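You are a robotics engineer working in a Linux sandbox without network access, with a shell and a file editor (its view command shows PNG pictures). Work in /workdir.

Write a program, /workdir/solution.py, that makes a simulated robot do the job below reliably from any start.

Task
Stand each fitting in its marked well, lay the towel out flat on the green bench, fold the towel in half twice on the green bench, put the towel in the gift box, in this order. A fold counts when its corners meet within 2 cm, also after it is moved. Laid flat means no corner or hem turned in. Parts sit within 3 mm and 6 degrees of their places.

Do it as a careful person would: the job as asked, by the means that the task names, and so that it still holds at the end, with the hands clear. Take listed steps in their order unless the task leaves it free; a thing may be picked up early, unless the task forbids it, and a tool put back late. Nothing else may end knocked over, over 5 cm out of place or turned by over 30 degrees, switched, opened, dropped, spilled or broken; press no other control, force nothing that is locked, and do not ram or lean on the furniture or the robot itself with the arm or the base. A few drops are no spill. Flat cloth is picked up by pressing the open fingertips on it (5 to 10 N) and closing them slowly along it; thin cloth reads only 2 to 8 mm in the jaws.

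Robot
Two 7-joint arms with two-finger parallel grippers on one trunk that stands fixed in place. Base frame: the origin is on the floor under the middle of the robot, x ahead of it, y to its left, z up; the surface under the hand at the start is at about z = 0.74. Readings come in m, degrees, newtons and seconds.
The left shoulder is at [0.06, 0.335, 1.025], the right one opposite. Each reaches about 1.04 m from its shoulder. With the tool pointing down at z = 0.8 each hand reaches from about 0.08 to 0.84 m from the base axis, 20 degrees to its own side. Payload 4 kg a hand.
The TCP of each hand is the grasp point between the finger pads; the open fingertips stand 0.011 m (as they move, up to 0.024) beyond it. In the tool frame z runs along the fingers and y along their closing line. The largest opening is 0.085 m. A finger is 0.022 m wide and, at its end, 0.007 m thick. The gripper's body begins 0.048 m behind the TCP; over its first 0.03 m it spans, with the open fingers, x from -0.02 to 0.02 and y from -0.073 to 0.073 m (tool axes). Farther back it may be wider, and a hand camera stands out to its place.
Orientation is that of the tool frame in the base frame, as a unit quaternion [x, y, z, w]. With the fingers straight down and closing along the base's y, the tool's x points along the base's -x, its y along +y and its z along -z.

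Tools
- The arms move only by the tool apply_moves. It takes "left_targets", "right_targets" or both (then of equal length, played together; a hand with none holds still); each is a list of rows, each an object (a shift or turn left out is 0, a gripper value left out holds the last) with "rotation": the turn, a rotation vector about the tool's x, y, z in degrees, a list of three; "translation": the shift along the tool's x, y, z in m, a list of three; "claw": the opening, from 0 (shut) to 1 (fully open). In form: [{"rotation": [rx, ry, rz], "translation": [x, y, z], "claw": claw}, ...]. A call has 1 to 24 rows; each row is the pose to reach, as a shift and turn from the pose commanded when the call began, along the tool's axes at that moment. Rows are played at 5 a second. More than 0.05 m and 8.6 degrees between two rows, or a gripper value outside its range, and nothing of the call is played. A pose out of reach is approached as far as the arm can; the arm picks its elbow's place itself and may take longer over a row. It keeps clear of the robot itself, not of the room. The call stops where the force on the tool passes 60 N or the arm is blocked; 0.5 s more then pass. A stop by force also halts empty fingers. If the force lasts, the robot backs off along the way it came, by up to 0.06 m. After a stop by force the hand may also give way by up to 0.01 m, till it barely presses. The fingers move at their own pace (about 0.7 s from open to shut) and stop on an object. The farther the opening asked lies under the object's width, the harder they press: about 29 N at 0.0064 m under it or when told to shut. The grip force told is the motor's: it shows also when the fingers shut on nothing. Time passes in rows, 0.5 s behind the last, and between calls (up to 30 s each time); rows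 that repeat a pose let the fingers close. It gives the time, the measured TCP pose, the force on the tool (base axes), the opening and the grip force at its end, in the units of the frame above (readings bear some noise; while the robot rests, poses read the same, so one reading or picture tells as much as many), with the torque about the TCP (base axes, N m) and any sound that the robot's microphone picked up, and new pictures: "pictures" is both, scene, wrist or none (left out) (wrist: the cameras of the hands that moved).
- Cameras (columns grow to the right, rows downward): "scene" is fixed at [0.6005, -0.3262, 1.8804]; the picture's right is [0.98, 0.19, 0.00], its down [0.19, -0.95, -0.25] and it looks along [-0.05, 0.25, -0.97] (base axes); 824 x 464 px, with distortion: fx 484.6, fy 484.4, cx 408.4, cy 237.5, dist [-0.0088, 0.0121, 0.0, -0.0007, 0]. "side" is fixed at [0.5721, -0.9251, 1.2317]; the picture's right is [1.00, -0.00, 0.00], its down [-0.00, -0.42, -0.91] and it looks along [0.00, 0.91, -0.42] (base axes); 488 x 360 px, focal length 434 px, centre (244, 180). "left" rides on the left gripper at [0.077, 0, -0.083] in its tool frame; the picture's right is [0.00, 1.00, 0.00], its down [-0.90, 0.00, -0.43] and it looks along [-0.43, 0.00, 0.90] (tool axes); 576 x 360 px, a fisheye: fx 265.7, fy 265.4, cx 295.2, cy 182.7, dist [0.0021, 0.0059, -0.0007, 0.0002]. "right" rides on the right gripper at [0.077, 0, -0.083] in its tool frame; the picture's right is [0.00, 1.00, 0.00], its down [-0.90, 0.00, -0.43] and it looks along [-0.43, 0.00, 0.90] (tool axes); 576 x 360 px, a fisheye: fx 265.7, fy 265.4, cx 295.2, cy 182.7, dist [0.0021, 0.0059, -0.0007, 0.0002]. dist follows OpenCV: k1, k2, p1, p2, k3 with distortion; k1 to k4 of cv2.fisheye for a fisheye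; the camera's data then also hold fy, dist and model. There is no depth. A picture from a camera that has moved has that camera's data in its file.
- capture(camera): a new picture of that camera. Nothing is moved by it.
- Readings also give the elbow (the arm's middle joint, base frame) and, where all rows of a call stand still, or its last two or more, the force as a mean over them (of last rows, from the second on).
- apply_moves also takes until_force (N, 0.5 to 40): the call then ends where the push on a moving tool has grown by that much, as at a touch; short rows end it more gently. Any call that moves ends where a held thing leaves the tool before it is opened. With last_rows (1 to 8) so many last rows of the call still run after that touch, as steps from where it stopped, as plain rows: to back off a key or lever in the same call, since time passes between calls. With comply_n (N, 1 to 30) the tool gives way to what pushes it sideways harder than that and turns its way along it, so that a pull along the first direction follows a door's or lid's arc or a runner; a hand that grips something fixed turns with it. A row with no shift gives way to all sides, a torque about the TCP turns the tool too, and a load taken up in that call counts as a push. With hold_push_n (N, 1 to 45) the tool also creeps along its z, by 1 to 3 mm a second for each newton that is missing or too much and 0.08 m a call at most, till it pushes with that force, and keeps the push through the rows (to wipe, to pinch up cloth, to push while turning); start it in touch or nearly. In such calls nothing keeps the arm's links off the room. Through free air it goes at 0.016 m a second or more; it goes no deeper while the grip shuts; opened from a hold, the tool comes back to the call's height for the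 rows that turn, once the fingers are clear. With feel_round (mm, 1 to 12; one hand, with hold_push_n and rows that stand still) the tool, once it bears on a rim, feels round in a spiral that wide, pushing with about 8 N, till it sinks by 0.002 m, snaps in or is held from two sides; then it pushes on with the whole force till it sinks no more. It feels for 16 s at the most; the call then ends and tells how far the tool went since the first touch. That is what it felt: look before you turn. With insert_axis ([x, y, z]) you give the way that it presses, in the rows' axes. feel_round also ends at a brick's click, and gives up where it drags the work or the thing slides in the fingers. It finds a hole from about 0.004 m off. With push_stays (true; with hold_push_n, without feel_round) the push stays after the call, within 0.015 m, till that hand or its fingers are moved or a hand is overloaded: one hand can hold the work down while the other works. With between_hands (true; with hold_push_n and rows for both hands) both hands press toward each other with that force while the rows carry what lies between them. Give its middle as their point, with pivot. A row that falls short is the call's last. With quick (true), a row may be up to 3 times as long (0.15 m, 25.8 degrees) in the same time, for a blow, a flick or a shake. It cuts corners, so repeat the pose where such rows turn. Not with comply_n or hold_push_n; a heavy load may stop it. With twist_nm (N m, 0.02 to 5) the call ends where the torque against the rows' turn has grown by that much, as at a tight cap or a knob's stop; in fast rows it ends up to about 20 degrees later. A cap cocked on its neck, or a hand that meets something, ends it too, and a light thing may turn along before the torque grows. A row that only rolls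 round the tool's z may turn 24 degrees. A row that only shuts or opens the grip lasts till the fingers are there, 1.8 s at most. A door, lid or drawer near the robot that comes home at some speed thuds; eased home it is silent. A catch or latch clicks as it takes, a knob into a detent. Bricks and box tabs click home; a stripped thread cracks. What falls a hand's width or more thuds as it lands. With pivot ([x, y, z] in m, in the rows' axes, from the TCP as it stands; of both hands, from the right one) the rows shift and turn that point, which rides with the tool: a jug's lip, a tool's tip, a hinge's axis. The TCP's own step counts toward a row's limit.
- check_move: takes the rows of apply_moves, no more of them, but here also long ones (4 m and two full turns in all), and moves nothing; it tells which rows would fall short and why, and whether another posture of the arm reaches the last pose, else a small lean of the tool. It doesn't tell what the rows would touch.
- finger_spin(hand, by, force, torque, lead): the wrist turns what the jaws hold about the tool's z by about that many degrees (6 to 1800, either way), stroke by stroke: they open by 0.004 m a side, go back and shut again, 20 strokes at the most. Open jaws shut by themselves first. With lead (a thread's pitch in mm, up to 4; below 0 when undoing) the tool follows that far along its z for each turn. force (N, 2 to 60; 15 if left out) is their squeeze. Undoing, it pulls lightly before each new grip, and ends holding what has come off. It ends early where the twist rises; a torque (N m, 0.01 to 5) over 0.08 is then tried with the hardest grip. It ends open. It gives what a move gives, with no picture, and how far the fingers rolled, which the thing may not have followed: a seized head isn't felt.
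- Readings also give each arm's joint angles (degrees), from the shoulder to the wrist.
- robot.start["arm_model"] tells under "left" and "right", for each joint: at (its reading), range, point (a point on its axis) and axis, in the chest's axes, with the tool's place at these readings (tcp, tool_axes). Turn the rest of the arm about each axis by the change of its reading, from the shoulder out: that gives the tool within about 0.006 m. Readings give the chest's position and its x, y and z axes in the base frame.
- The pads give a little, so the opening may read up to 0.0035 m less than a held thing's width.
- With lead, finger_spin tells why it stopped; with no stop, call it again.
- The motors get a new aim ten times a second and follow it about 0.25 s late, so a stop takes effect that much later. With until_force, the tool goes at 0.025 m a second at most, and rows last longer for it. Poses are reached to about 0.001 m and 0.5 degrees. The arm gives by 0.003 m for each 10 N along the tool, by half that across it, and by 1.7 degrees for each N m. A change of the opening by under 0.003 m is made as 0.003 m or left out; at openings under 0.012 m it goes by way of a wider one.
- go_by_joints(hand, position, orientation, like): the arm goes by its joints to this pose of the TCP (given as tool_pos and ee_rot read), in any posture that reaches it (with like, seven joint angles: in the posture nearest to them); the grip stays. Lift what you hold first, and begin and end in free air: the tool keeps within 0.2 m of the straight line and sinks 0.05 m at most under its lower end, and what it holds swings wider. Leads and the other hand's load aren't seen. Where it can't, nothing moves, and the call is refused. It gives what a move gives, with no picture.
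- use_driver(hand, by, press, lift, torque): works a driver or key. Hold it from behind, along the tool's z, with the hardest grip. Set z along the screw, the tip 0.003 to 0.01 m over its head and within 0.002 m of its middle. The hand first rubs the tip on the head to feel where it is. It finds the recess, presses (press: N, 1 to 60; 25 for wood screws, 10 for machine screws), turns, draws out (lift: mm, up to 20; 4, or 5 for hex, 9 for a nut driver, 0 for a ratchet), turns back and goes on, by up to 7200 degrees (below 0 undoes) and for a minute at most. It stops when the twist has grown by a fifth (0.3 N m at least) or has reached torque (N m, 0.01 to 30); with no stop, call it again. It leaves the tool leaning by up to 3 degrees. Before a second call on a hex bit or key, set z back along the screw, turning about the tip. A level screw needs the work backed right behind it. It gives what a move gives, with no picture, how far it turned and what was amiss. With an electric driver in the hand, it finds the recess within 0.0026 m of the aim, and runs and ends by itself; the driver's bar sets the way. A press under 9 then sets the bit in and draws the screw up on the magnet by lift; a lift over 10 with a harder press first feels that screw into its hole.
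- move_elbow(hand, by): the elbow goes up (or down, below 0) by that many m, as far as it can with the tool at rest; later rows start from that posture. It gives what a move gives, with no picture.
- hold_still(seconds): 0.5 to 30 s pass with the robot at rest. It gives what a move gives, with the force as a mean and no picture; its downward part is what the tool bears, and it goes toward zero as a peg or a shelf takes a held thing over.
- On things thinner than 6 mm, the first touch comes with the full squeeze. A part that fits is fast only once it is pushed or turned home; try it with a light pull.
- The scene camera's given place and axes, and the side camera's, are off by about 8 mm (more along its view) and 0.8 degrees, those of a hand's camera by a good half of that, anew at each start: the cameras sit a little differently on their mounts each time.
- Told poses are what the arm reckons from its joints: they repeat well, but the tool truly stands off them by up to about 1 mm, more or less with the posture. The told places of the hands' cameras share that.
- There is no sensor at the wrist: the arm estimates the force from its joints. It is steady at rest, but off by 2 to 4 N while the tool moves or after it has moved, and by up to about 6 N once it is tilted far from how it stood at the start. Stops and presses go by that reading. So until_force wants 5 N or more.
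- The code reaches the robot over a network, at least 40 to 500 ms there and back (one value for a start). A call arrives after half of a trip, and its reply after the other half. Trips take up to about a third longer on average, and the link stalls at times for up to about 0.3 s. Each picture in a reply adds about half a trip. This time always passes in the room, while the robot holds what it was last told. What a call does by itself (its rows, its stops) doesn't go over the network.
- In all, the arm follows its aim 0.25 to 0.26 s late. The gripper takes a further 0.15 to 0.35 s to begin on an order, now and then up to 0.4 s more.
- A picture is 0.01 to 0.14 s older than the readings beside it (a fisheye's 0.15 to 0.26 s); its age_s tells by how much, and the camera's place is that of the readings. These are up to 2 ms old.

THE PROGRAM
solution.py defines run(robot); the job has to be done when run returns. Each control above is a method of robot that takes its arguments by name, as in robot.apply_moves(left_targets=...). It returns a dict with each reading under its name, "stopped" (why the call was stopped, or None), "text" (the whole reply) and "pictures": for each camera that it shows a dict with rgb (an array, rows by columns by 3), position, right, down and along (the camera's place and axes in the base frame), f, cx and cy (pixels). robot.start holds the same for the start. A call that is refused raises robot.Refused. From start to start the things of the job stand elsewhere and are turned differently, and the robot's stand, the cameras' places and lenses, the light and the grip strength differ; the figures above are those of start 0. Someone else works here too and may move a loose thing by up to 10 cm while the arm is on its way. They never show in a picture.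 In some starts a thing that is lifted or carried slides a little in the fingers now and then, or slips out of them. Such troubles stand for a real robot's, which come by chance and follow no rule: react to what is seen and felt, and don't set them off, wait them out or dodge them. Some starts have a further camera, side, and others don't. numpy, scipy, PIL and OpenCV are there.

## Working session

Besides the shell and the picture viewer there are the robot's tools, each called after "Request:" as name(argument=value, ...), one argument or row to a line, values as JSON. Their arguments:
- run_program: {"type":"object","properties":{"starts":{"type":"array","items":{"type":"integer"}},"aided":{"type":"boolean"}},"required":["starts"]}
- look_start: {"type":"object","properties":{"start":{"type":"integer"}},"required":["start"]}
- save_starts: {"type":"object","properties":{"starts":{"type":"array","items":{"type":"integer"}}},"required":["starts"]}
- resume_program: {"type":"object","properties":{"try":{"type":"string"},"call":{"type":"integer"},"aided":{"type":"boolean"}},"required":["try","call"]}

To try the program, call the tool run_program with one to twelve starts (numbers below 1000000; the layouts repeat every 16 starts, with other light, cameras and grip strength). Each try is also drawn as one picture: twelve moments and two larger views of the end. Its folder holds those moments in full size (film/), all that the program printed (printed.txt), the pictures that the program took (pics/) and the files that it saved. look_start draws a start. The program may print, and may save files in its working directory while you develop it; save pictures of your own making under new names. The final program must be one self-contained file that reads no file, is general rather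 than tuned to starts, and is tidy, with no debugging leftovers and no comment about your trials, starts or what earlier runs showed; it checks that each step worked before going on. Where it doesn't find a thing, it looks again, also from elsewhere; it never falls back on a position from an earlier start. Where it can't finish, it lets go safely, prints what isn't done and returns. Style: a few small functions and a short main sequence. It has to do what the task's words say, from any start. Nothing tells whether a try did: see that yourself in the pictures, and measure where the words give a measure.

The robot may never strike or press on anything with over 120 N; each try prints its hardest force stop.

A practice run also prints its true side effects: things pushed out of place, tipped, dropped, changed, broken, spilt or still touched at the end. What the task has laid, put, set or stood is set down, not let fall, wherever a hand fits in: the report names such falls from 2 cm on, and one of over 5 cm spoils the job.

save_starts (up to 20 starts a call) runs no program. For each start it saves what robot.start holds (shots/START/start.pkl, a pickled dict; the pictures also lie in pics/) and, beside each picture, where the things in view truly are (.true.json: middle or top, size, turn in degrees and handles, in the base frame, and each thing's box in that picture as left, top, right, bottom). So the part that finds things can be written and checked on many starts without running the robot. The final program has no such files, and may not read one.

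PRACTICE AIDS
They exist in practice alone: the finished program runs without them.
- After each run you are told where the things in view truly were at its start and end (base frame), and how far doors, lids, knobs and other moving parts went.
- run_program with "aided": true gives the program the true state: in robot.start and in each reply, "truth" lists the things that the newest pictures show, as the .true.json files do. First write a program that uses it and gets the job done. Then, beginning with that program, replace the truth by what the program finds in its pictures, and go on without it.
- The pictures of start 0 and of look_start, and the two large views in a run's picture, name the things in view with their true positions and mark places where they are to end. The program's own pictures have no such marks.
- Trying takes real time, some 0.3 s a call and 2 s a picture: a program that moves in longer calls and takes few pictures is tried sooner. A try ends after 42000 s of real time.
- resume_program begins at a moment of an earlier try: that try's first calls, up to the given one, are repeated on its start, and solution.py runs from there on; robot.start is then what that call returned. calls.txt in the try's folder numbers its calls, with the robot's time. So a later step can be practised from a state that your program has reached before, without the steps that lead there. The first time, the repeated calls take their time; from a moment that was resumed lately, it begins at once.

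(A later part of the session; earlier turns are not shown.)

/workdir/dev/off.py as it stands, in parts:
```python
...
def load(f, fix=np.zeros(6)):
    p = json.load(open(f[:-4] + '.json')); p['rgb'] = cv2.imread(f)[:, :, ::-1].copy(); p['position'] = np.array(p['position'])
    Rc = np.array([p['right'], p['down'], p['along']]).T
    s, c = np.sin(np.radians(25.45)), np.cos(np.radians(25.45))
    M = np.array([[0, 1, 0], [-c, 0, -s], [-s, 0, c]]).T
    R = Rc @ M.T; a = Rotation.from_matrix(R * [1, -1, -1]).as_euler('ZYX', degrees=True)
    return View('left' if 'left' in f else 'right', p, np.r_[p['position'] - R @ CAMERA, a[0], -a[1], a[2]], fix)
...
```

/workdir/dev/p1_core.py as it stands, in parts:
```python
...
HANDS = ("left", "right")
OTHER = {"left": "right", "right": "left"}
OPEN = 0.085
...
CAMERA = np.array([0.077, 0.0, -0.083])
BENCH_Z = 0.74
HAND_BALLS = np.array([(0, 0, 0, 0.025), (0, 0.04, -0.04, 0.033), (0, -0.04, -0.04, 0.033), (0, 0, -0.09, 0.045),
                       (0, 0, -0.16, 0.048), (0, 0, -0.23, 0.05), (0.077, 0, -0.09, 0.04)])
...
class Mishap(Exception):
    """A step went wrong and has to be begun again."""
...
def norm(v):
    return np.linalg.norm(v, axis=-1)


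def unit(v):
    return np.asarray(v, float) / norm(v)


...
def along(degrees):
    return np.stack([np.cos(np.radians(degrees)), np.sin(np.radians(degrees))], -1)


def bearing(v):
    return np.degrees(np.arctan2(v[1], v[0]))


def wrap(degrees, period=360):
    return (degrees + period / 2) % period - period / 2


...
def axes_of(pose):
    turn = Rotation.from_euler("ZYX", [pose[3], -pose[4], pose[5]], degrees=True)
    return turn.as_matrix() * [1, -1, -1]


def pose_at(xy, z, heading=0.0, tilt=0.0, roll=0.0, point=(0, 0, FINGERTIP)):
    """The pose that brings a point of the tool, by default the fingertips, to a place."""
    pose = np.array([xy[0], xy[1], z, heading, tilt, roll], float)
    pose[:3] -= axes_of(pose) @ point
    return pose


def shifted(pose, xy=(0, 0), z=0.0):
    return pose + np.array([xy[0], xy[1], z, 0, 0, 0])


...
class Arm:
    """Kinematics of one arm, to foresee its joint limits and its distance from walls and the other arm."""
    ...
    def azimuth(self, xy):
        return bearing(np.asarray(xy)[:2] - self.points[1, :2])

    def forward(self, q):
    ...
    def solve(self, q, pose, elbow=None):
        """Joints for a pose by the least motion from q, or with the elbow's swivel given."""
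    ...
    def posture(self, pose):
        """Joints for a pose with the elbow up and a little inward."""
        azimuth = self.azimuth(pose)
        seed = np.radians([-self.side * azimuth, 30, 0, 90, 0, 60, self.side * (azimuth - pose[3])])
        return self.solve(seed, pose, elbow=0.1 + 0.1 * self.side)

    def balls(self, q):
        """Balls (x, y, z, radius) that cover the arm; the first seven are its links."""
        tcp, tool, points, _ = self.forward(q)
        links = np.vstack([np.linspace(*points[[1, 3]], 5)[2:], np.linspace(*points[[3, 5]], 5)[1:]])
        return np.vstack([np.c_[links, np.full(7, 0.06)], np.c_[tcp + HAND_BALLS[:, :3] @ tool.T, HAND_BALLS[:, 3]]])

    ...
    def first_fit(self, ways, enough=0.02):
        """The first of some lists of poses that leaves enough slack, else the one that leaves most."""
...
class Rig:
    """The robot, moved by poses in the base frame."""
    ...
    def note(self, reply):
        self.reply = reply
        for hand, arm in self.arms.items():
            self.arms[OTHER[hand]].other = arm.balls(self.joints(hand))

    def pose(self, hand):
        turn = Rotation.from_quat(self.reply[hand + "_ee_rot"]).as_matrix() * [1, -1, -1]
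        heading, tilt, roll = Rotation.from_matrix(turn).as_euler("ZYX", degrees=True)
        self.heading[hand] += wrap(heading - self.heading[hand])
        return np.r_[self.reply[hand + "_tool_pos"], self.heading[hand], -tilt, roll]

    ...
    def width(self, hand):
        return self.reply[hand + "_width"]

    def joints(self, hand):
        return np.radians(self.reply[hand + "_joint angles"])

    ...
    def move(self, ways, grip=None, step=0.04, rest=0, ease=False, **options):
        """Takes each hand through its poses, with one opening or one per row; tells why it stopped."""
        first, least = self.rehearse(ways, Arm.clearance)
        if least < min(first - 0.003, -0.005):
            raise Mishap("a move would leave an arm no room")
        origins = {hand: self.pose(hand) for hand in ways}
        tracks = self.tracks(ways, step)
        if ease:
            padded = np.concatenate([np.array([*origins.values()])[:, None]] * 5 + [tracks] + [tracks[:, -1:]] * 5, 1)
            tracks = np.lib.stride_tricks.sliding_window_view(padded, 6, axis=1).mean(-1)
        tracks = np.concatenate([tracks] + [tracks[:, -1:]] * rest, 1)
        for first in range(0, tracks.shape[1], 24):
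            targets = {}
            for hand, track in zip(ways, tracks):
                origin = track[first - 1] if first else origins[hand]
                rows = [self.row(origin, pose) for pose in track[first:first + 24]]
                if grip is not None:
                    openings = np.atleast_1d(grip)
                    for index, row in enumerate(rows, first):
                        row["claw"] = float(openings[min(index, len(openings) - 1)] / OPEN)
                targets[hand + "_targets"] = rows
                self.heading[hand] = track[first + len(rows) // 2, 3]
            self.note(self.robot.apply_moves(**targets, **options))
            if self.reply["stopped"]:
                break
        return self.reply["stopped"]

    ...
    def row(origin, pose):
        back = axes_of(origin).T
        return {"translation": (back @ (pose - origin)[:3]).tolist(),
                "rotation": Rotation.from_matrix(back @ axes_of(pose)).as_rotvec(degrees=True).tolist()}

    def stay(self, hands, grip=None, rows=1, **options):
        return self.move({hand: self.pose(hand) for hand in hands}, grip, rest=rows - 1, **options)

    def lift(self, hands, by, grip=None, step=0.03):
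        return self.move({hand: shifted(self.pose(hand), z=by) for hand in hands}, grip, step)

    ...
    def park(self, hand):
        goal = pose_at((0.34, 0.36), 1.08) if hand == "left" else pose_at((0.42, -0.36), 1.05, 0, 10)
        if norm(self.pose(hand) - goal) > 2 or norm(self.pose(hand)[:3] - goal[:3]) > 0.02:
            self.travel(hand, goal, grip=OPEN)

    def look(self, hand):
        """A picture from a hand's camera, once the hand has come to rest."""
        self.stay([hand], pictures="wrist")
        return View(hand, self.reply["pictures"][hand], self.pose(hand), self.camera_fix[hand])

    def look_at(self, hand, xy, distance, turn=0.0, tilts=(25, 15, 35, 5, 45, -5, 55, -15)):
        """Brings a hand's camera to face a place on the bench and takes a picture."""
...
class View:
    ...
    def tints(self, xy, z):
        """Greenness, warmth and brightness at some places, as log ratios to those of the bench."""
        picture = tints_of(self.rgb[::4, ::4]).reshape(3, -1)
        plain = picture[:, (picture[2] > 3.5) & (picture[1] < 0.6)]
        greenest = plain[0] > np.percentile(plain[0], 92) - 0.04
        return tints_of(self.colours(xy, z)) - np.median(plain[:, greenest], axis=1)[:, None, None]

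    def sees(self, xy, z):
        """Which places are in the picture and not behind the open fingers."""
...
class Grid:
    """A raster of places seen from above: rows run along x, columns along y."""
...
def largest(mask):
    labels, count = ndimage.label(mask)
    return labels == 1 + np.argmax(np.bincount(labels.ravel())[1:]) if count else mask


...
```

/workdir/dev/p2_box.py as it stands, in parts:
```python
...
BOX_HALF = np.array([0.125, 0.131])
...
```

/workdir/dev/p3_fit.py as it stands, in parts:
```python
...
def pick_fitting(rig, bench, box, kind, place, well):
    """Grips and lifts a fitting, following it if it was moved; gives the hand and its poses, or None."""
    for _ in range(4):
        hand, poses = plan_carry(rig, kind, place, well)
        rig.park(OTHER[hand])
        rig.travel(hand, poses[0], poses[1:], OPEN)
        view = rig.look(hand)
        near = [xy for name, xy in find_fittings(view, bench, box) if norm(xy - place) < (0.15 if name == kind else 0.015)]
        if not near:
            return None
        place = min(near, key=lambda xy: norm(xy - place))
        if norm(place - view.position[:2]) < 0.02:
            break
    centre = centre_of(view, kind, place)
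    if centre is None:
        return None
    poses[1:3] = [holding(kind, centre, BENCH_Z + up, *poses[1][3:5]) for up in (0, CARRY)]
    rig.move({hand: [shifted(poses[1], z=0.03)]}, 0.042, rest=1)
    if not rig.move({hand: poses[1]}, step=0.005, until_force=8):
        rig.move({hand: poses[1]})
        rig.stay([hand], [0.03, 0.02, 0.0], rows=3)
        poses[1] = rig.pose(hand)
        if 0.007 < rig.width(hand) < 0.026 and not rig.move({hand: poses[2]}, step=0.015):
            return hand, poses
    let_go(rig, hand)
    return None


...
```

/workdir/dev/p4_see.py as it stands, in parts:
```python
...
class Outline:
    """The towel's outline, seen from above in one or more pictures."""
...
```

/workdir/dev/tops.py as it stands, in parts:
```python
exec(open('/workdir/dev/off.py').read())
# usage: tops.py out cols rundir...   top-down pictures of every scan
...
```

```bash
cd /workdir; cat >> dev/p4_see.py <<'E'


def hanging_tip(view, under):
    """A place on the ray to the cloth just over the lowest tip of the towel that hangs over a place."""
    grid = Grid((-0.15, BENCH_Z + 0.05), (0.15, 1.3), 0.0015)
    xy, z = under + grid.xy[..., :1] * along(bearing(under - view.position[:2]) + 90), grid.xy[..., 1]
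    cloth = largest(ndimage.binary_opening(view.sees(xy, z) & (view.tints(xy, z)[1] > 0.9), iterations=1))
    levels = np.flatnonzero(cloth.any(0))
    if len(levels) < 20:
        return None
    level = levels[15]
    return np.r_[xy[cloth[:, level], level].mean(0), z[0, level]]


def meeting(rays):
    """The place nearest to some rays (origin, point), and by how much it misses them."""
    across = [np.eye(3) - np.outer(unit(point - origin), unit(point - origin)) for origin, point in rays]
    place = np.linalg.solve(sum(across), sum(plane @ origin for plane, (origin, _) in zip(across, rays)))
    return place, max(norm(plane @ (place - origin)) for plane, (origin, _) in zip(across, rays))
E
cat > dev/p5_hold.py <<'E'


# ---------------------------------------------------------------- handling the towel

TOWEL = np.array([0.27, 0.4])
HANG_Z = 1.39


class Site:
    """The places on the bench where the towel is worked."""

    def __init__(self, bench, box):
        self.bench, self.box = bench, box
        self.near = max(bench[0, 0] + 0.04, 0.33)
        self.middle = np.array([self.near + 0.14, box[1] + BOX_HALF[1] + 0.24])
        self.hanging = np.array([min(bench[1, 0] - 0.18, 0.66), box[1] + BOX_HALF[1]])


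def holds(rig, hands):
    return all(0.0012 < rig.width(hand) < 0.04 for hand in hands)


def reaching(arm, xy, z, heading):
    """A pose for the fingertips at a place, the fingers leaning outward as much as the arm needs."""
    outward, scored = along(arm.azimuth(xy) - heading), []
    for lean in (0, 10, -10, 20, -20, 30, 40, 50, 60, 70):
        pose = pose_at(xy, z, heading, lean * outward[0], lean * outward[1])
        scored.append((min(arm.slack(arm.posture(pose), NOTHING), 0.06) - abs(lean) * 1e-4, pose))
    return max(scored, key=lambda entry: entry[0])[1]


def scan(rig, hand, site, centre, distance=0.42):
    """The towel's outline, from two pictures round a place."""
    return Outline([rig.look_at(hand, centre + (shift, 0), distance) for shift in (0.0, -0.3 * distance)], site.bench)


def pinch_pose(arm, xy, closing, heading=None):
    """A pose with both fingertips on the bench that closes along a direction."""
    wanted = arm.azimuth(xy) if heading is None else heading
    nearest = wanted + wrap(bearing(closing) + 90 - wanted, 180)
    headings = [nearest, nearest - np.sign(nearest - wanted) * 180][:1 + (heading is None)]
    ways = ([pose_at(xy, BENCH_Z + up, turn, tilt) for up in (0.11, 0.0)]
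            for tilt in (0, 10, -10, 20, -20, 30, -30) for turn in headings)
    slack, way = arm.first_fit(ways, 0.03)
    if slack < 0:
        raise Mishap("the towel is out of reach")
    return way[1]


def pinch(rig, hand, pose, opening, drift, force=7):
    """Presses the open fingertips on the cloth and closes them along it, the hand drifting meanwhile."""
    rig.travel(hand, shifted(pose, z=0.11), [pose], opening)
    rig.move({hand: shifted(pose, z=0.035)}, opening, step=0.025, rest=1)
    rig.move({hand: shifted(pose, z=-0.012)}, step=0.005, until_force=6)
    touch = rig.pose(hand)
    shares = np.r_[0, 0, np.linspace(0, 1, 9)]
    rig.move({hand: [shifted(touch, share * np.array(drift)) for share in shares]},
             opening * (1 - np.r_[shares[1:], 1]), hold_push_n=force)
    if rig.width(hand) > 0.03:
        rig.stay([hand], 0.0, hold_push_n=force)
    rig.lift([hand], 0.008)
    if not holds(rig, [hand]):
        raise Mishap("the pinch took no cloth")


def carry(rig, ways, step=0.04, rest=0, ease=True):
    if rig.move(ways, step=step, rest=rest, ease=ease) or not holds(rig, ways):
        raise Mishap("the towel left a hand")


def release(rig, hands, opening=0.04):
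    rig.stay(hands, opening)
    rig.lift(hands, 0.09)


def unpinch(rig, hand, opening, drift, force=6):
    """Sets a pleat down and spreads it out again with the fingertips."""
    rig.move({hand: shifted(rig.pose(hand), z=-0.03)}, step=0.004, until_force=5)
    touch = rig.pose(hand)
    shares = np.linspace(0, 1, 9)[1:]
    rig.move({hand: [shifted(touch, share * np.array(drift)) for share in np.r_[0, shares]]},
             np.r_[0.006 + (opening - 0.006) * shares, opening], hold_push_n=force)
    rig.lift([hand], 0.06)


def hung(arm, site, z=HANG_Z):
    return reaching(arm, site.hanging, z, arm.azimuth(site.hanging))


def hang(rig, hand, site):
    """Lifts the towel by one hand till it hangs free."""
    arm = rig.arms[hand]
    carry(rig, {hand: reaching(arm, rig.tip(hand)[:2], 1.15, rig.pose(hand)[3])})
    carry(rig, {hand: hung(arm, site)})


def facing(arm, place, back=0.0, aside=0.0):
    """A pose with the fingers nearly level, for taking cloth that hangs at a place."""
    heading = arm.azimuth(place) - 45 * arm.side
    xy = place[:2] - back * along(heading) + aside * along(heading + 90)
    return pose_at(xy, place[2], heading, 80, point=(0, 0, 0.008))


def take_lowest(rig, hand):
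    """Takes the lowest tip of the towel that hangs from the other hand."""
    arm, under = rig.arms[hand], rig.tip(OTHER[hand])[:2]
    tip = np.r_[under, 1.05]
    rig.travel(hand, facing(arm, tip, 0.11, 0.05 * arm.side), grip=OPEN)
    for _ in range(5):
        rays = []
        for aside in (0.05 * arm.side, -0.05 * arm.side):
            rig.move({hand: facing(arm, tip, 0.11, aside)})
            view = rig.look(hand)
            rays.append((view.position, hanging_tip(view, tip[:2])))
        if any(point is None for _, point in rays):
            carry(rig, {OTHER[hand]: shifted(rig.pose(OTHER[hand]), z=-0.08)})
            continue
        place, miss = meeting(rays)
        print('LOWEST', place, '%.4f' % miss)
        settled = miss < 0.004 and norm(place - tip) < 0.02
        if norm(place[:2] - under) < 0.15:
            tip = np.r_[place[:2], max(place[2], 0.88)]
        if settled:
            rig.move({hand: [facing(arm, tip, 0.07), facing(arm, tip)]}, step=0.02, rest=1)
            snap(rig)
            rig.stay([hand], 0.0)
            if holds(rig, [hand]):
                return
            rig.move({hand: facing(arm, tip, 0.11)}, OPEN)
    raise Mishap("the hanging corner wasn't caught")


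def swing_stations(rig, upper, turns):
    """Poses of both hands as the cloth between them turns from upright through level, by some degrees."""
    lower = OTHER[upper]
    high, low = rig.tip(upper), rig.tip(lower)
    half = norm(high - low) / 2 - 0.004
    ways = {hand: [] for hand in HANDS}
    for turn in turns:
        for hand, sign in ((upper, 1), (lower, -1)):
            arm, (up, out) = rig.arms[hand], half * along(turn)
            xy = (high + low)[:2] / 2 + (0, arm.side * out)
            ways[hand].append(reaching(arm, xy, (high + low)[2] / 2 + sign * up, arm.azimuth(xy)))
    return ways


def hand_over(rig, upper, site):
    """Lifts the hand that holds the lowest tip till the towel hangs from it, and opens the other."""
    lower, span = OTHER[upper], norm(rig.tip("left") - rig.tip("right"))
    carry(rig, swing_stations(rig, upper, (45, 90)))
    parting = np.r_[site.hanging, HANG_Z - 0.85 * span]
    carry(rig, {lower: hung(rig.arms[lower], site), upper: facing(rig.arms[upper], parting, 0.25 * span)})
    rig.stay([upper], OPEN)
    rig.move({upper: facing(rig.arms[upper], parting, 0.14)})


def lay(rig, end, way, drop, headings, span, low=0.012):
    """Lifts the towel with both hands till it hangs, and draws it out along x, ending round a place."""
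    travel, ways = drop + 0.05, {}
    for hand, arm in rig.arms.items():
        final = end + (0, arm.side * span / 2)
        stations = ((travel, drop + 0.05), (travel - 0.1, drop - 0.03), (0.03, low + 0.025), (0, low))
        ways[hand] = [reaching(arm, final - (way * short, 0), BENCH_Z + up, headings[hand]) for short, up in stations]
    if rig.tip("left")[2] < 0.85:
        carry(rig, {hand: reaching(arm, rig.tip(hand)[:2], 0.9, rig.pose(hand)[3]) for hand, arm in rig.arms.items()}, ease=False)
    carry(rig, {hand: ways[hand][0] for hand in HANDS}, rest=2)
    snap(rig)
    carry(rig, {hand: ways[hand][1:] for hand in HANDS}, step=0.03)
E
sed -i 's/^HAND_BALLS = /NOTHING = np.array([[9.0, 0, 0, 0]])\nHAND_BALLS = /' dev/p1_core.py
cat > dev/mock.py <<'E'
exec(open('/workdir/dev/off.py').read())
VERB=False
class Mock:
    class Refused(Exception): pass
    def __init__(s,cx,cy,st=0):
        s.start=pickle.load(open(f'/workdir/shots/{st}/start.pkl','rb')); s.arms={h:Arm(s.start,h) for h in HANDS}
        s.q={h:np.radians(s.start[h+'_joint angles']) for h in HANDS}; s.w={h:OPEN for h in HANDS}; s.t=0; s.worst=(9,''); s.n=0
        s.bench=np.array([[cx-.3,cy-.465],[cx+.3,cy+.465]]); s.box=np.array([cx-.14,cy-.215,0])
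        for a in s.arms.values(): a.walls=s.bench[1]
    def reply(s):
        r={'stopped':None,'pictures':{}}
        for h in HANDS:
            p,R,_,_=s.arms[h].forward(s.q[h]); r[h+'_tool_pos']=p; r[h+'_ee_rot']=Rotation.from_matrix(R).as_quat(); r[h+'_width']=max(s.w[h],.004); r[h+'_joint angles']=np.degrees(s.q[h])
        return r
    def who(s):
        fr=sys._getframe(2); w=[]
        while fr: w.append(fr.f_code.co_name); fr=fr.f_back
        return '<'.join([x for x in w if x not in('move','stay','carry','<module>')][:2])
    def apply_moves(s,**kw):
        hs=[h for h in HANDS if h+'_targets' in kw]; o={h:s.arms[h].forward(s.q[h])[:2] for h in hs}; least=9; jump=0
        for i in range(len(kw[hs[0]+'_targets'])):
            for h in hs:
                r=kw[h+'_targets'][i]; p=o[h][0]+o[h][1]@r['translation']; R=o[h][1]@Rotation.from_rotvec(r['rotation'],degrees=True).as_matrix()
                if 'until_force' in kw: p[2]=max(p[2],.765)
                a=Rotation.from_matrix(R*[1,-1,-1]).as_euler('ZYX',degrees=True)*[1,-1,1]
                q=s.arms[h].solve(s.q[h],np.r_[p,a]); assert q is not None
                jump=max(jump,np.abs(q-s.q[h]).max()); s.q[h]=q; s.w[h]=r.get('claw',s.w[h]/OPEN)*OPEN
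            least=min(least,*[s.arms[h].slack(s.q[h],s.arms[OTHER[h]].balls(s.q[OTHER[h]])) for h in hs]); s.t+=.2
        s.t+=.6; s.worst=min(s.worst,(least,s.who()))
        if VERB or least<0.01 or jump>.6: builtins.print('   ',s.who(),'%.3f jump%.0f'%(least,np.degrees(jump)),*[(h[0],np.degrees(s.q[h]).round().astype(int).tolist()) for h in hs])
        return s.reply()
    def go_by_joints(s,hand,like,**kw):
        d=np.abs(np.radians(like)-s.q[hand]).max(); s.q[hand]=np.radians(like); s.t+=2+2*d
        if VERB: builtins.print('    JOINTS',hand,np.round(like))
        return s.reply()
import builtins
def snap(rig): pass
def mockrig(cx,cy):
    m=Mock(cx,cy); rig=Rig(m); rig.note(m.reply())
    for a in rig.arms.values(): a.walls=m.bench[1]
    rig.move({"left": pose_at((0.5, 0.22), 1.05, 0, 25), "right": pose_at((0.5, -0.18), 1.05, 0, 25)}, OPEN)
    for h in HANDS: rig.park(h)
    class V: pass
    def look(h):
        v=V(); p=rig.pose(h); v.position=p[:3]+axes_of(p)@CAMERA; return v
    rig.look=look
    return m,rig,Site(m.bench,m.box)
BENCHES=[(.485,.02),(.485,.12),(.56,.07),(.635,.02),(.635,.12)]
E
cat > /tmp/t7.py <<'E'
exec(open('/workdir/dev/mock.py').read())
def print(*a): pass
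for cx,cy in BENCHES:
  for Ls in ((.46,),(.3,.36,.44),(.4,.43)):
    m,rig,site=mockrig(cx,cy); builtins.print(cx,cy,Ls)
    try:
        pinch(rig,'left',pinch_pose(rig.arms['left'],site.middle+(.1,0),along(30)),.05,(0,0)); hang(rig,'left',site); up_='left'
        for i,L in enumerate(Ls):
            hanging_tip=lambda v,u: rig.tip(up_)+(.01,-.02,-L+.02)
            take_lowest(rig,OTHER[up_])
            if i<len(Ls)-1: hand_over(rig,up_,site); up_=OTHER[up_]
        span=norm(rig.tip('left')-rig.tip('right'))-.005
        carry(rig,swing_stations(rig,up_,(45,))); 
        lay(rig,site.middle+(.15,-.01),1,.22,{'left':-30,'right':45},span,.045)
        rig.lift(['left'],-.025); release(rig,['left'])
        for sh in (0,-.12): rig.look_at('left',site.middle+(sh,0),.42)
        g=rig.tip('right')[:2]; e1=along(-56); c=g-.37*e1
        pinch(rig,'left',pinch_pose(rig.arms['left'],c+.034*e1,e1),.046,.02*e1)
        sp=rig.tip('left')-rig.tip('right')
        lay(rig,site.middle-(.12,0),-1,.25,{'left':rig.pose('left')[3]+90-bearing(sp),'right':50},norm(sp))
        unpinch(rig,'left',.046,(0,.02)); release(rig,['right'])
        for h in ('right','left'): rig.park(h)
    except Mishap as e:
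        import traceback; builtins.print('  MISHAP',e,[f.name for f in traceback.extract_tb(e.__traceback__)][1:])
    builtins.print('  t %.0f'%m.t,'%.3f %s'%m.worst)
E
time python3 /tmp/t7.py
```

```text
0.485 0.02 (0.46,)
  t 103 0.036 lay
0.485 0.02 (0.3, 0.36, 0.44)
  MISHAP a move would leave an arm no room ['hand_over', 'carry', 'move']
  t 45 0.052 travel<park
0.485 0.02 (0.4, 0.43)
  MISHAP a move would leave an arm no room ['hand_over', 'carry', 'move']
  t 46 0.052 travel<park
0.485 0.12 (0.46,)
    travel<look_at 0.060 jump38 ('l', [119, 20, 136, 121, -30, 54, 38])
  t 104 0.045 lay
0.485 0.12 (0.3, 0.36, 0.44)
    lay 0.010 jump20 ('l', [-33, 51, -31, 128, -27, -51, 70]) ('r', [43, 65, 27, 43, -25, 76, 21])
    lift 0.001 jump4 ('l', [-33, 56, -31, 128, -25, -54, 69])
    release 0.001 jump0 ('l', [-33, 56, -31, 128, -25, -54, 69])
  t 140 0.001 lift
0.485 0.12 (0.4, 0.43)
  MISHAP a move would leave an arm no room ['lay', 'carry', 'move']
  t 71 0.046 take_lowest
0.56 0.07 (0.46,)
    travel<look_at 0.054 jump36 ('l', [128, 18, 135, 120, -27, 52, 34])
  t 103 0.041 lay
0.56 0.07 (0.3, 0.36, 0.44)
  MISHAP a move would leave an arm no room ['hand_over', 'carry', 'move']
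  t 45 0.088 hand_over
0.56 0.07 (0.4, 0.43)
  MISHAP a move would leave an arm no room ['hand_over', 'carry', 'move']
  t 46 0.069 hand_over
0.635 0.02 (0.46,)
    travel<look_at 0.037 jump52 ('l', [103, 20, 109, 113, -36, 54, 39])
  t 102 0.032 lay
0.635 0.02 (0.3, 0.36, 0.44)
  MISHAP a move would leave an arm no room ['hand_over', 'carry', 'move']
  t 45 0.052 travel<park
0.635 0.02 (0.4, 0.43)
  MISHAP a move would leave an arm no room ['hand_over', 'carry', 'move']
  t 46 0.052 travel<park
0.635 0.12 (0.46,)
  t 98 0.023 travel<look_at
0.635 0.12 (0.3, 0.36, 0.44)
    lift 0.006 jump4 ('l', [-29, 63, -30, 123, -21, -66, 63])
    release 0.006 jump0 ('l', [-29, 63, -30, 123, -21, -66, 63])
  t 142 0.006 lift
0.635 0.12 (0.4, 0.43)
    hand_over -0.001 jump13 ('l', [-38, 48, -44, 97, -69, 52, 131]) ('r', [47, 18, 28, 48, -18, 56, 9])
    hand_over -0.001 jump0 ('l', [-38, 48, -44, 97, -69, 52, 131])
  MISHAP a move would leave an arm no room ['hand_over', 'move']
  t 51 -0.001 hand_over
real	0m25.331s
user	0m25.276s
sys	0m0.124s
```

```bash
cd /workdir/dev; wc -l *.py; cat p1_core.py
```

```text
   62 base0.py
  115 base1.py
   20 e1.py
   23 e2.py
   21 e3.py
   12 e4.py
   73 e5.py
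   24 kin.py
   48 mock.py
   11 mont.py
   20 off.py
  397 p1_core.py
  134 p2_box.py
  173 p3_fit.py
   73 p4_see.py
  168 p5_hold.py
   40 shim.py
   16 tops.py
   25 vis0.py
 1455 total
"""Pack the gift box: fittings into their wells, then the towel laid flat, folded twice and put in.

A pose is an array (x, y, z, heading, tilt, roll): the TCP, the direction of the hand's camera side,
the lean of the fingers toward that side, and their lean along the closing line (m and degrees).
"""
import collections
import contextlib
import itertools

import cv2
import numpy as np
from scipy import ndimage
from scipy.optimize import least_squares
from scipy.spatial.transform import Rotation

HANDS = ("left", "right")
OTHER = {"left": "right", "right": "left"}
OPEN = 0.085
FINGERTIP = 0.023
CAMERA = np.array([0.077, 0.0, -0.083])
BENCH_Z = 0.74
NOTHING = np.array([[9.0, 0, 0, 0]])
HAND_BALLS = np.array([(0, 0, 0, 0.025), (0, 0.04, -0.04, 0.033), (0, -0.04, -0.04, 0.033), (0, 0, -0.09, 0.045),
                       (0, 0, -0.16, 0.048), (0, 0, -0.23, 0.05), (0.077, 0, -0.09, 0.04)])


class Failed(Exception):
    """The job can't be finished."""


class Mishap(Exception):
    """A step went wrong and has to be begun again."""


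# ---------------------------------------------------------------- geometry

def norm(v):
    return np.linalg.norm(v, axis=-1)


def unit(v):
    return np.asarray(v, float) / norm(v)


def cross(a, b):
    return a[..., 0] * b[..., 1] - a[..., 1] * b[..., 0]


def along(degrees):
    return np.stack([np.cos(np.radians(degrees)), np.sin(np.radians(degrees))], -1)


def bearing(v):
    return np.degrees(np.arctan2(v[1], v[0]))


def wrap(degrees, period=360):
    return (degrees + period / 2) % period - period / 2


def raised(xy, z):
    return np.concatenate([xy, np.broadcast_to(z, xy.shape[:-1])[..., None]], -1)


def axes_of(pose):
    turn = Rotation.from_euler("ZYX", [pose[3], -pose[4], pose[5]], degrees=True)
    return turn.as_matrix() * [1, -1, -1]


def pose_at(xy, z, heading=0.0, tilt=0.0, roll=0.0, point=(0, 0, FINGERTIP)):
    """The pose that brings a point of the tool, by default the fingertips, to a place."""
    pose = np.array([xy[0], xy[1], z, heading, tilt, roll], float)
    pose[:3] -= axes_of(pose) @ point
    return pose


def shifted(pose, xy=(0, 0), z=0.0):
    return pose + np.array([xy[0], xy[1], z, 0, 0, 0])


def fill_in(tracks, step, turn=8.0):
    """Even steps through the poses of one or two hands (hand, pose, 6), without the first pose."""
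    parts = []
    for a, b in zip(tracks.swapaxes(0, 1), tracks.swapaxes(0, 1)[1:]):
        count = max(norm((b - a)[:, :3]).max() / step, np.abs(b - a)[:, 3:].sum(1).max() / turn, 1)
        parts.extend(np.linspace(a, b, int(np.ceil(count)) + 1)[1:])
    return np.array(parts).swapaxes(0, 1)


# ---------------------------------------------------------------- arms

class Arm:
    """Kinematics of one arm, to foresee its joint limits and its distance from walls and the other arm."""

    def __init__(self, start, hand):
        model, chest = start["arm_model"][hand], np.array(start["chest position"])
        self.side = 1 if hand == "left" else -1
        self.at, self.limits = np.radians(model["at"]), np.radians(model["range"])
        self.points, self.axes = np.array(model["point"]) + chest, np.array(model["axis"])
        self.tcp, self.tool = np.array(model["tcp"]) + chest, np.array(model["tool_axes"]).T
        self.walls, self.other = np.array([9.0, 9.0]), None

    def azimuth(self, xy):
        return bearing(np.asarray(xy)[:2] - self.points[1, :2])

    def forward(self, q):
        turn, shift, points, axes = np.eye(3), np.zeros(3), [], []
        own_turns = Rotation.from_rotvec(self.axes * (q - self.at)[:, None]).as_matrix()
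        for point, axis, own in zip(self.points, self.axes, own_turns):
            points.append(turn @ point + shift)
            axes.append(turn @ axis)
            turn, shift = turn @ own, shift + turn @ (point - own @ point)
        return turn @ self.tcp + shift, turn @ self.tool, np.array(points), np.array(axes)

    def solve(self, q, pose, elbow=None):
        """Joints for a pose by the least motion from q, or with the elbow's swivel given."""
        goal = axes_of(pose)
        for _ in range(30):
            tcp, tool, points, axes = self.forward(q)
            miss = np.r_[pose[:3] - tcp, Rotation.from_matrix(goal @ tool.T).as_rotvec()]
            jacobian = np.vstack([np.cross(axes, tcp - points).T, axes.T])
            if elbow is not None:
                miss = np.r_[miss, 0.2 * (elbow - q[2])]
                jacobian = np.vstack([jacobian, 0.2 * np.eye(7)[2]])
            if norm(miss) < 0.002:
                return q
            step = jacobian.T @ np.linalg.solve(jacobian @ jacobian.T + 1e-4 * np.eye(len(miss)), miss)
            q = q + step * min(1, 0.4 / np.abs(step).max())
        return None

    def posture(self, pose):
        """Joints for a pose with the elbow up and a little inward."""
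        azimuth = self.azimuth(pose)
        seed = np.radians([-self.side * azimuth, 30, 0, 90, 0, 60, self.side * (azimuth - pose[3])])
        return self.solve(seed, pose, elbow=0.1 + 0.1 * self.side)

    def balls(self, q):
        """Balls (x, y, z, radius) that cover the arm; the first seven are its links."""
        tcp, tool, points, _ = self.forward(q)
        links = np.vstack([np.linspace(*points[[1, 3]], 5)[2:], np.linspace(*points[[3, 5]], 5)[1:]])
        return np.vstack([np.c_[links, np.full(7, 0.06)], np.c_[tcp + HAND_BALLS[:, :3] @ tool.T, HAND_BALLS[:, 3]]])

    def clearance(self, q, other):
        own = self.balls(q)
        apart = norm(own[:, None, :3] - other[:, :3]) - own[:, 3:] - other[:, 3]
        return min(apart.min(), (self.walls - own[:, :2] - own[:, 3:]).min(), own[:7, 2].min() - BENCH_Z - 0.11)

    def slack(self, q, other=None):
        """The room left to joint limits and obstacles, in m (a degree counts as 4 mm)."""
        if q is None:
            return -1.0
        joints = min((q - self.limits[:, 0]).min(), (self.limits[:, 1] - q).min(), q[3] - 0.25)
        return min(np.degrees(joints) * 0.004, self.clearance(q, self.other if other is None else other))

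    def rehearse(self, poses, q=None):
        """The least slack on the way through some poses, and the joints at the end."""
        q = self.posture(poses[0]) if q is None else q
        least = self.slack(q)
        for pose in fill_in(np.array([[poses[0], *poses]]), 0.06, 15)[0]:
            if q is None or least < -0.05:
                return min(least, -0.05), None
            q = self.solve(q, pose)
            least = min(least, self.slack(q))
        return least, q

    def first_fit(self, ways, enough=0.02):
        """The first of some lists of poses that leaves enough slack, else the one that leaves most."""
        tried = []
        for way in ways:
            tried.append((self.rehearse(way)[0], way))
            if tried[-1][0] >= enough:
                break
        return max(tried, key=lambda entry: entry[0])


class Rig:
    """The robot, moved by poses in the base frame."""

    def __init__(self, robot):
        self.robot = robot
        self.arms = {hand: Arm(robot.start, hand) for hand in HANDS}
        self.heading = {"left": -180.0, "right": 180.0}
        self.camera_fix = {hand: np.zeros(6) for hand in HANDS}
        self.note(robot.start)

    def note(self, reply):
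        self.reply = reply
        for hand, arm in self.arms.items():
            self.arms[OTHER[hand]].other = arm.balls(self.joints(hand))

    def pose(self, hand):
        turn = Rotation.from_quat(self.reply[hand + "_ee_rot"]).as_matrix() * [1, -1, -1]
        heading, tilt, roll = Rotation.from_matrix(turn).as_euler("ZYX", degrees=True)
        self.heading[hand] += wrap(heading - self.heading[hand])
        return np.r_[self.reply[hand + "_tool_pos"], self.heading[hand], -tilt, roll]

    def tip(self, hand):
        pose = self.pose(hand)
        return pose[:3] + axes_of(pose)[:, 2] * FINGERTIP

    def width(self, hand):
        return self.reply[hand + "_width"]

    def joints(self, hand):
        return np.radians(self.reply[hand + "_joint angles"])

    def tracks(self, ways, step):
        return fill_in(np.array([np.vstack([self.pose(hand), ways[hand]]) for hand in ways]), step)

    def rehearse(self, ways, measure=Arm.slack):
        """The least slack, or clearance, at the start and on the way of some hands that move together."""
        joints, least = {hand: self.joints(hand) for hand in HANDS}, []
        for poses in [(), *self.tracks(ways, 0.04).swapaxes(0, 1)]:
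            joints.update({hand: self.arms[hand].solve(joints[hand], pose) for hand, pose in zip(ways, poses)})
            if any(q is None for q in joints.values()):
                return least[0], -1.0
            least.append(min(measure(self.arms[hand], joints[hand], self.arms[OTHER[hand]].balls(joints[OTHER[hand]]))
                             for hand in ways))
        return least[0], min(least)

    def move(self, ways, grip=None, step=0.04, rest=0, ease=False, **options):
        """Takes each hand through its poses, with one opening or one per row; tells why it stopped."""
        first, least = self.rehearse(ways, Arm.clearance)
        if least < min(first - 0.003, -0.005):
            raise Mishap("a move would leave an arm no room")
        origins = {hand: self.pose(hand) for hand in ways}
        tracks = self.tracks(ways, step)
        if ease:
            padded = np.concatenate([np.array([*origins.values()])[:, None]] * 5 + [tracks] + [tracks[:, -1:]] * 5, 1)
            tracks = np.lib.stride_tricks.sliding_window_view(padded, 6, axis=1).mean(-1)
        tracks = np.concatenate([tracks] + [tracks[:, -1:]] * rest, 1)
        for first in range(0, tracks.shape[1], 24):
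            targets = {}
            for hand, track in zip(ways, tracks):
                origin = track[first - 1] if first else origins[hand]
                rows = [self.row(origin, pose) for pose in track[first:first + 24]]
                if grip is not None:
                    openings = np.atleast_1d(grip)
                    for index, row in enumerate(rows, first):
                        row["claw"] = float(openings[min(index, len(openings) - 1)] / OPEN)
                targets[hand + "_targets"] = rows
                self.heading[hand] = track[first + len(rows) // 2, 3]
            self.note(self.robot.apply_moves(**targets, **options))
            if self.reply["stopped"]:
                break
        return self.reply["stopped"]

    @staticmethod
    def row(origin, pose):
        back = axes_of(origin).T
        return {"translation": (back @ (pose - origin)[:3]).tolist(),
                "rotation": Rotation.from_matrix(back @ axes_of(pose)).as_rotvec(degrees=True).tolist()}

    def stay(self, hands, grip=None, rows=1, **options):
        return self.move({hand: self.pose(hand) for hand in hands}, grip, rest=rows - 1, **options)

    def lift(self, hands, by, grip=None, step=0.03):
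        return self.move({hand: shifted(self.pose(hand), z=by) for hand in hands}, grip, step)

    def travel(self, hand, goal, then=(), grip=None):
        """Takes an empty hand to a pose, arriving in a posture that suits the poses that follow."""
        arm, here = self.arms[hand], self.pose(hand)
        needed = min(0.01, arm.slack(self.joints(hand)) - 0.003)
        aside = shifted((here + goal) / 2, (0, 0.12 * arm.side))
        for route in ([goal], [aside, goal], [shifted(aside, (-0.12, 0), 0.05), goal]):
            slack, q = arm.rehearse([here, *route], self.joints(hand))
            if slack > needed:
                if self.move({hand: route}, grip):
                    raise Mishap("a hand was stopped on its way")
                if abs(q[2]) > 0.6 or arm.rehearse([goal, *then], q)[0] < 0.015:
                    self.set_posture(hand, goal)
                return
        if grip is not None and abs(grip - self.width(hand)) > 0.004:
            self.stay([hand], grip)
        for pose in [here, *fill_in(np.array([[here, goal]]), 0.25, 70)[0]]:
            self.set_posture(hand, pose)
        if norm(self.pose(hand)[:3] - goal[:3]) > 0.004:
            self.move({hand: goal})

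    def set_posture(self, hand, pose):
        """Goes to a pose by the joints, into the arm's usual posture, if there is room for that."""
        arm, now = self.arms[hand], self.joints(hand)
        q = arm.posture(pose)
        if arm.slack(q) < 0 or np.abs(q - now).max() < 0.15:
            return
        if min(arm.clearance(between, arm.other) for between in np.linspace(now, q, 12)[1:]) > 0.005:
            with contextlib.suppress(self.robot.Refused):
                self.note(self.robot.go_by_joints(
                    hand=hand, position=pose[:3].tolist(), like=np.degrees(q).tolist(),
                    orientation=Rotation.from_matrix(axes_of(pose)).as_quat().tolist()))
                self.heading[hand] = pose[3]

    def park(self, hand):
        goal = pose_at((0.34, 0.36), 1.08) if hand == "left" else pose_at((0.42, -0.36), 1.05, 0, 10)
        if norm(self.pose(hand) - goal) > 2 or norm(self.pose(hand)[:3] - goal[:3]) > 0.02:
            self.travel(hand, goal, grip=OPEN)

    def look(self, hand):
        """A picture from a hand's camera, once the hand has come to rest."""
        self.stay([hand], pictures="wrist")
        return View(hand, self.reply["pictures"][hand], self.pose(hand), self.camera_fix[hand])

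    def look_at(self, hand, xy, distance, turn=0.0, tilts=(25, 15, 35, 5, 45, -5, 55, -15)):
        """Brings a hand's camera to face a place on the bench and takes a picture."""
        arm = self.arms[hand]
        focus = CAMERA + distance * np.array([-0.37, 0, 0.93])
        ways = ([pose_at(xy, BENCH_Z, arm.azimuth(xy) + turn + extra, tilt, point=focus)]
                for extra in (0, -35, 35) for tilt in tilts)
        self.travel(hand, arm.first_fit(ways)[1][0], grip=OPEN)
        return self.look(hand)


# ---------------------------------------------------------------- pictures

class View:
    """A picture from a hand's fisheye camera, with a correction of the camera's told place."""

    def __init__(self, hand, picture, pose, fix):
        self.hand, self.picture, self.pose, self.rgb = hand, picture, pose, picture["rgb"]
        told = np.array([picture["right"], picture["down"], picture["along"]]).T
        self.position = picture["position"] + told @ fix[:3]
        self.axes = told @ Rotation.from_rotvec(fix[3:]).as_matrix()
        self.focal = np.array([picture["f"], picture["fy"]])
        self.centre = np.array([picture["cx"], picture["cy"]])
        self.angles = np.linspace(0, 2, 400)
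        self.radii = self.angles * np.polyval([*picture["dist"][::-1], 1], self.angles ** 2)

    def corrected(self, fix):
        return View(self.hand, self.picture, self.pose, fix)

    def pixels(self, xy, z):
        seen = (raised(xy, z) - self.position) @ self.axes
        off = norm(seen[..., :2]) + 1e-9
        radius = np.interp(np.arctan2(off, seen[..., 2]), self.angles, self.radii)
        return seen[..., :2] * (radius / off)[..., None] * self.focal + self.centre

    def ground(self, pixels, z):
        flat = (pixels - self.centre) / self.focal
        off = norm(flat)[..., None] + 1e-9
        angle = np.interp(off, self.radii, self.angles)
        rays = np.concatenate([flat / off * np.sin(angle), np.cos(angle)], -1) @ self.axes.T
        return self.position[:2] + rays[..., :2] * (z - self.position[2]) / rays[..., 2:]

    def colours(self, xy, z):
        where = self.pixels(xy, z).astype(np.float32)
        return cv2.remap(self.rgb.astype(np.float32), where[..., 0], where[..., 1], cv2.INTER_LINEAR)

    def tints(self, xy, z):
        """Greenness, warmth and brightness at some places, as log ratios to those of the bench."""
        picture = tints_of(self.rgb[::4, ::4]).reshape(3, -1)
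        plain = picture[:, (picture[2] > 3.5) & (picture[1] < 0.6)]
        greenest = plain[0] > np.percentile(plain[0], 92) - 0.04
        return tints_of(self.colours(xy, z)) - np.median(plain[:, greenest], axis=1)[:, None, None]

    def sees(self, xy, z):
        """Which places are in the picture and not behind the open fingers."""
        off = self.pixels(xy, z) - self.centre
        size = np.array(self.rgb.shape[1::-1])
        inside = (np.abs(off + self.centre - size / 2) < size / 2 - 3).all(-1) & (norm(off / self.focal) < 1.02)
        tool = axes_of(self.pose)
        eye = (self.position - self.pose[:3]) @ tool
        rays = (raised(xy, z) - self.position) @ tool
        front = eye + rays * ((eye[0] - 0.013) / np.maximum(-rays[..., :1], 1e-6))
        side, depth = np.abs(front[..., 1]), front[..., 2]
        hidden = (depth < 0.017) & (side > 0.027) & (side < 0.07 - np.minimum(depth, 0)) | (depth < -0.042)
        return inside & ~hidden


class Grid:
    """A raster of places seen from above: rows run along x, columns along y."""

    def __init__(self, low, high, cell):
        self.low, self.cell = np.array(low, float), cell
        self.xy = np.stack(np.meshgrid(*[np.arange(a, b, cell) for a, b in zip(low, high)], indexing="ij"), -1)

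    def place(self, index):
        return self.low + np.asarray(index) * self.cell


def largest(mask):
    labels, count = ndimage.label(mask)
    return labels == 1 + np.argmax(np.bincount(labels.ravel())[1:]) if count else mask


def tints_of(rgb):
    red, green, blue = np.moveaxis(np.log(cv2.GaussianBlur(rgb.astype(np.float32), (0, 0), 0.8) + 8), -1, 0)
    return np.array([green - 0.7 * red - 0.3 * blue, red - blue, green])


def edge_ring(view, centre, radius, z, signal, inward, outward):
    """Pixels where a signal falls most steeply on rays that cross a circle."""
    rays, steps = along(np.arange(0, 360, 7.5)), np.arange(radius - inward, radius + outward, 0.0002)
    places = centre + rays[:, None] * steps[None, :, None]
    slope = ndimage.gaussian_filter1d(signal(view.colours(places, z)), 3.5, axis=1, order=1)
    steepest = slope.argmin(1)
    found = places[np.arange(len(rays)), steepest][(steepest > 2) & (steepest < len(steps) - 3)]
    return view.pixels(found, z)
```

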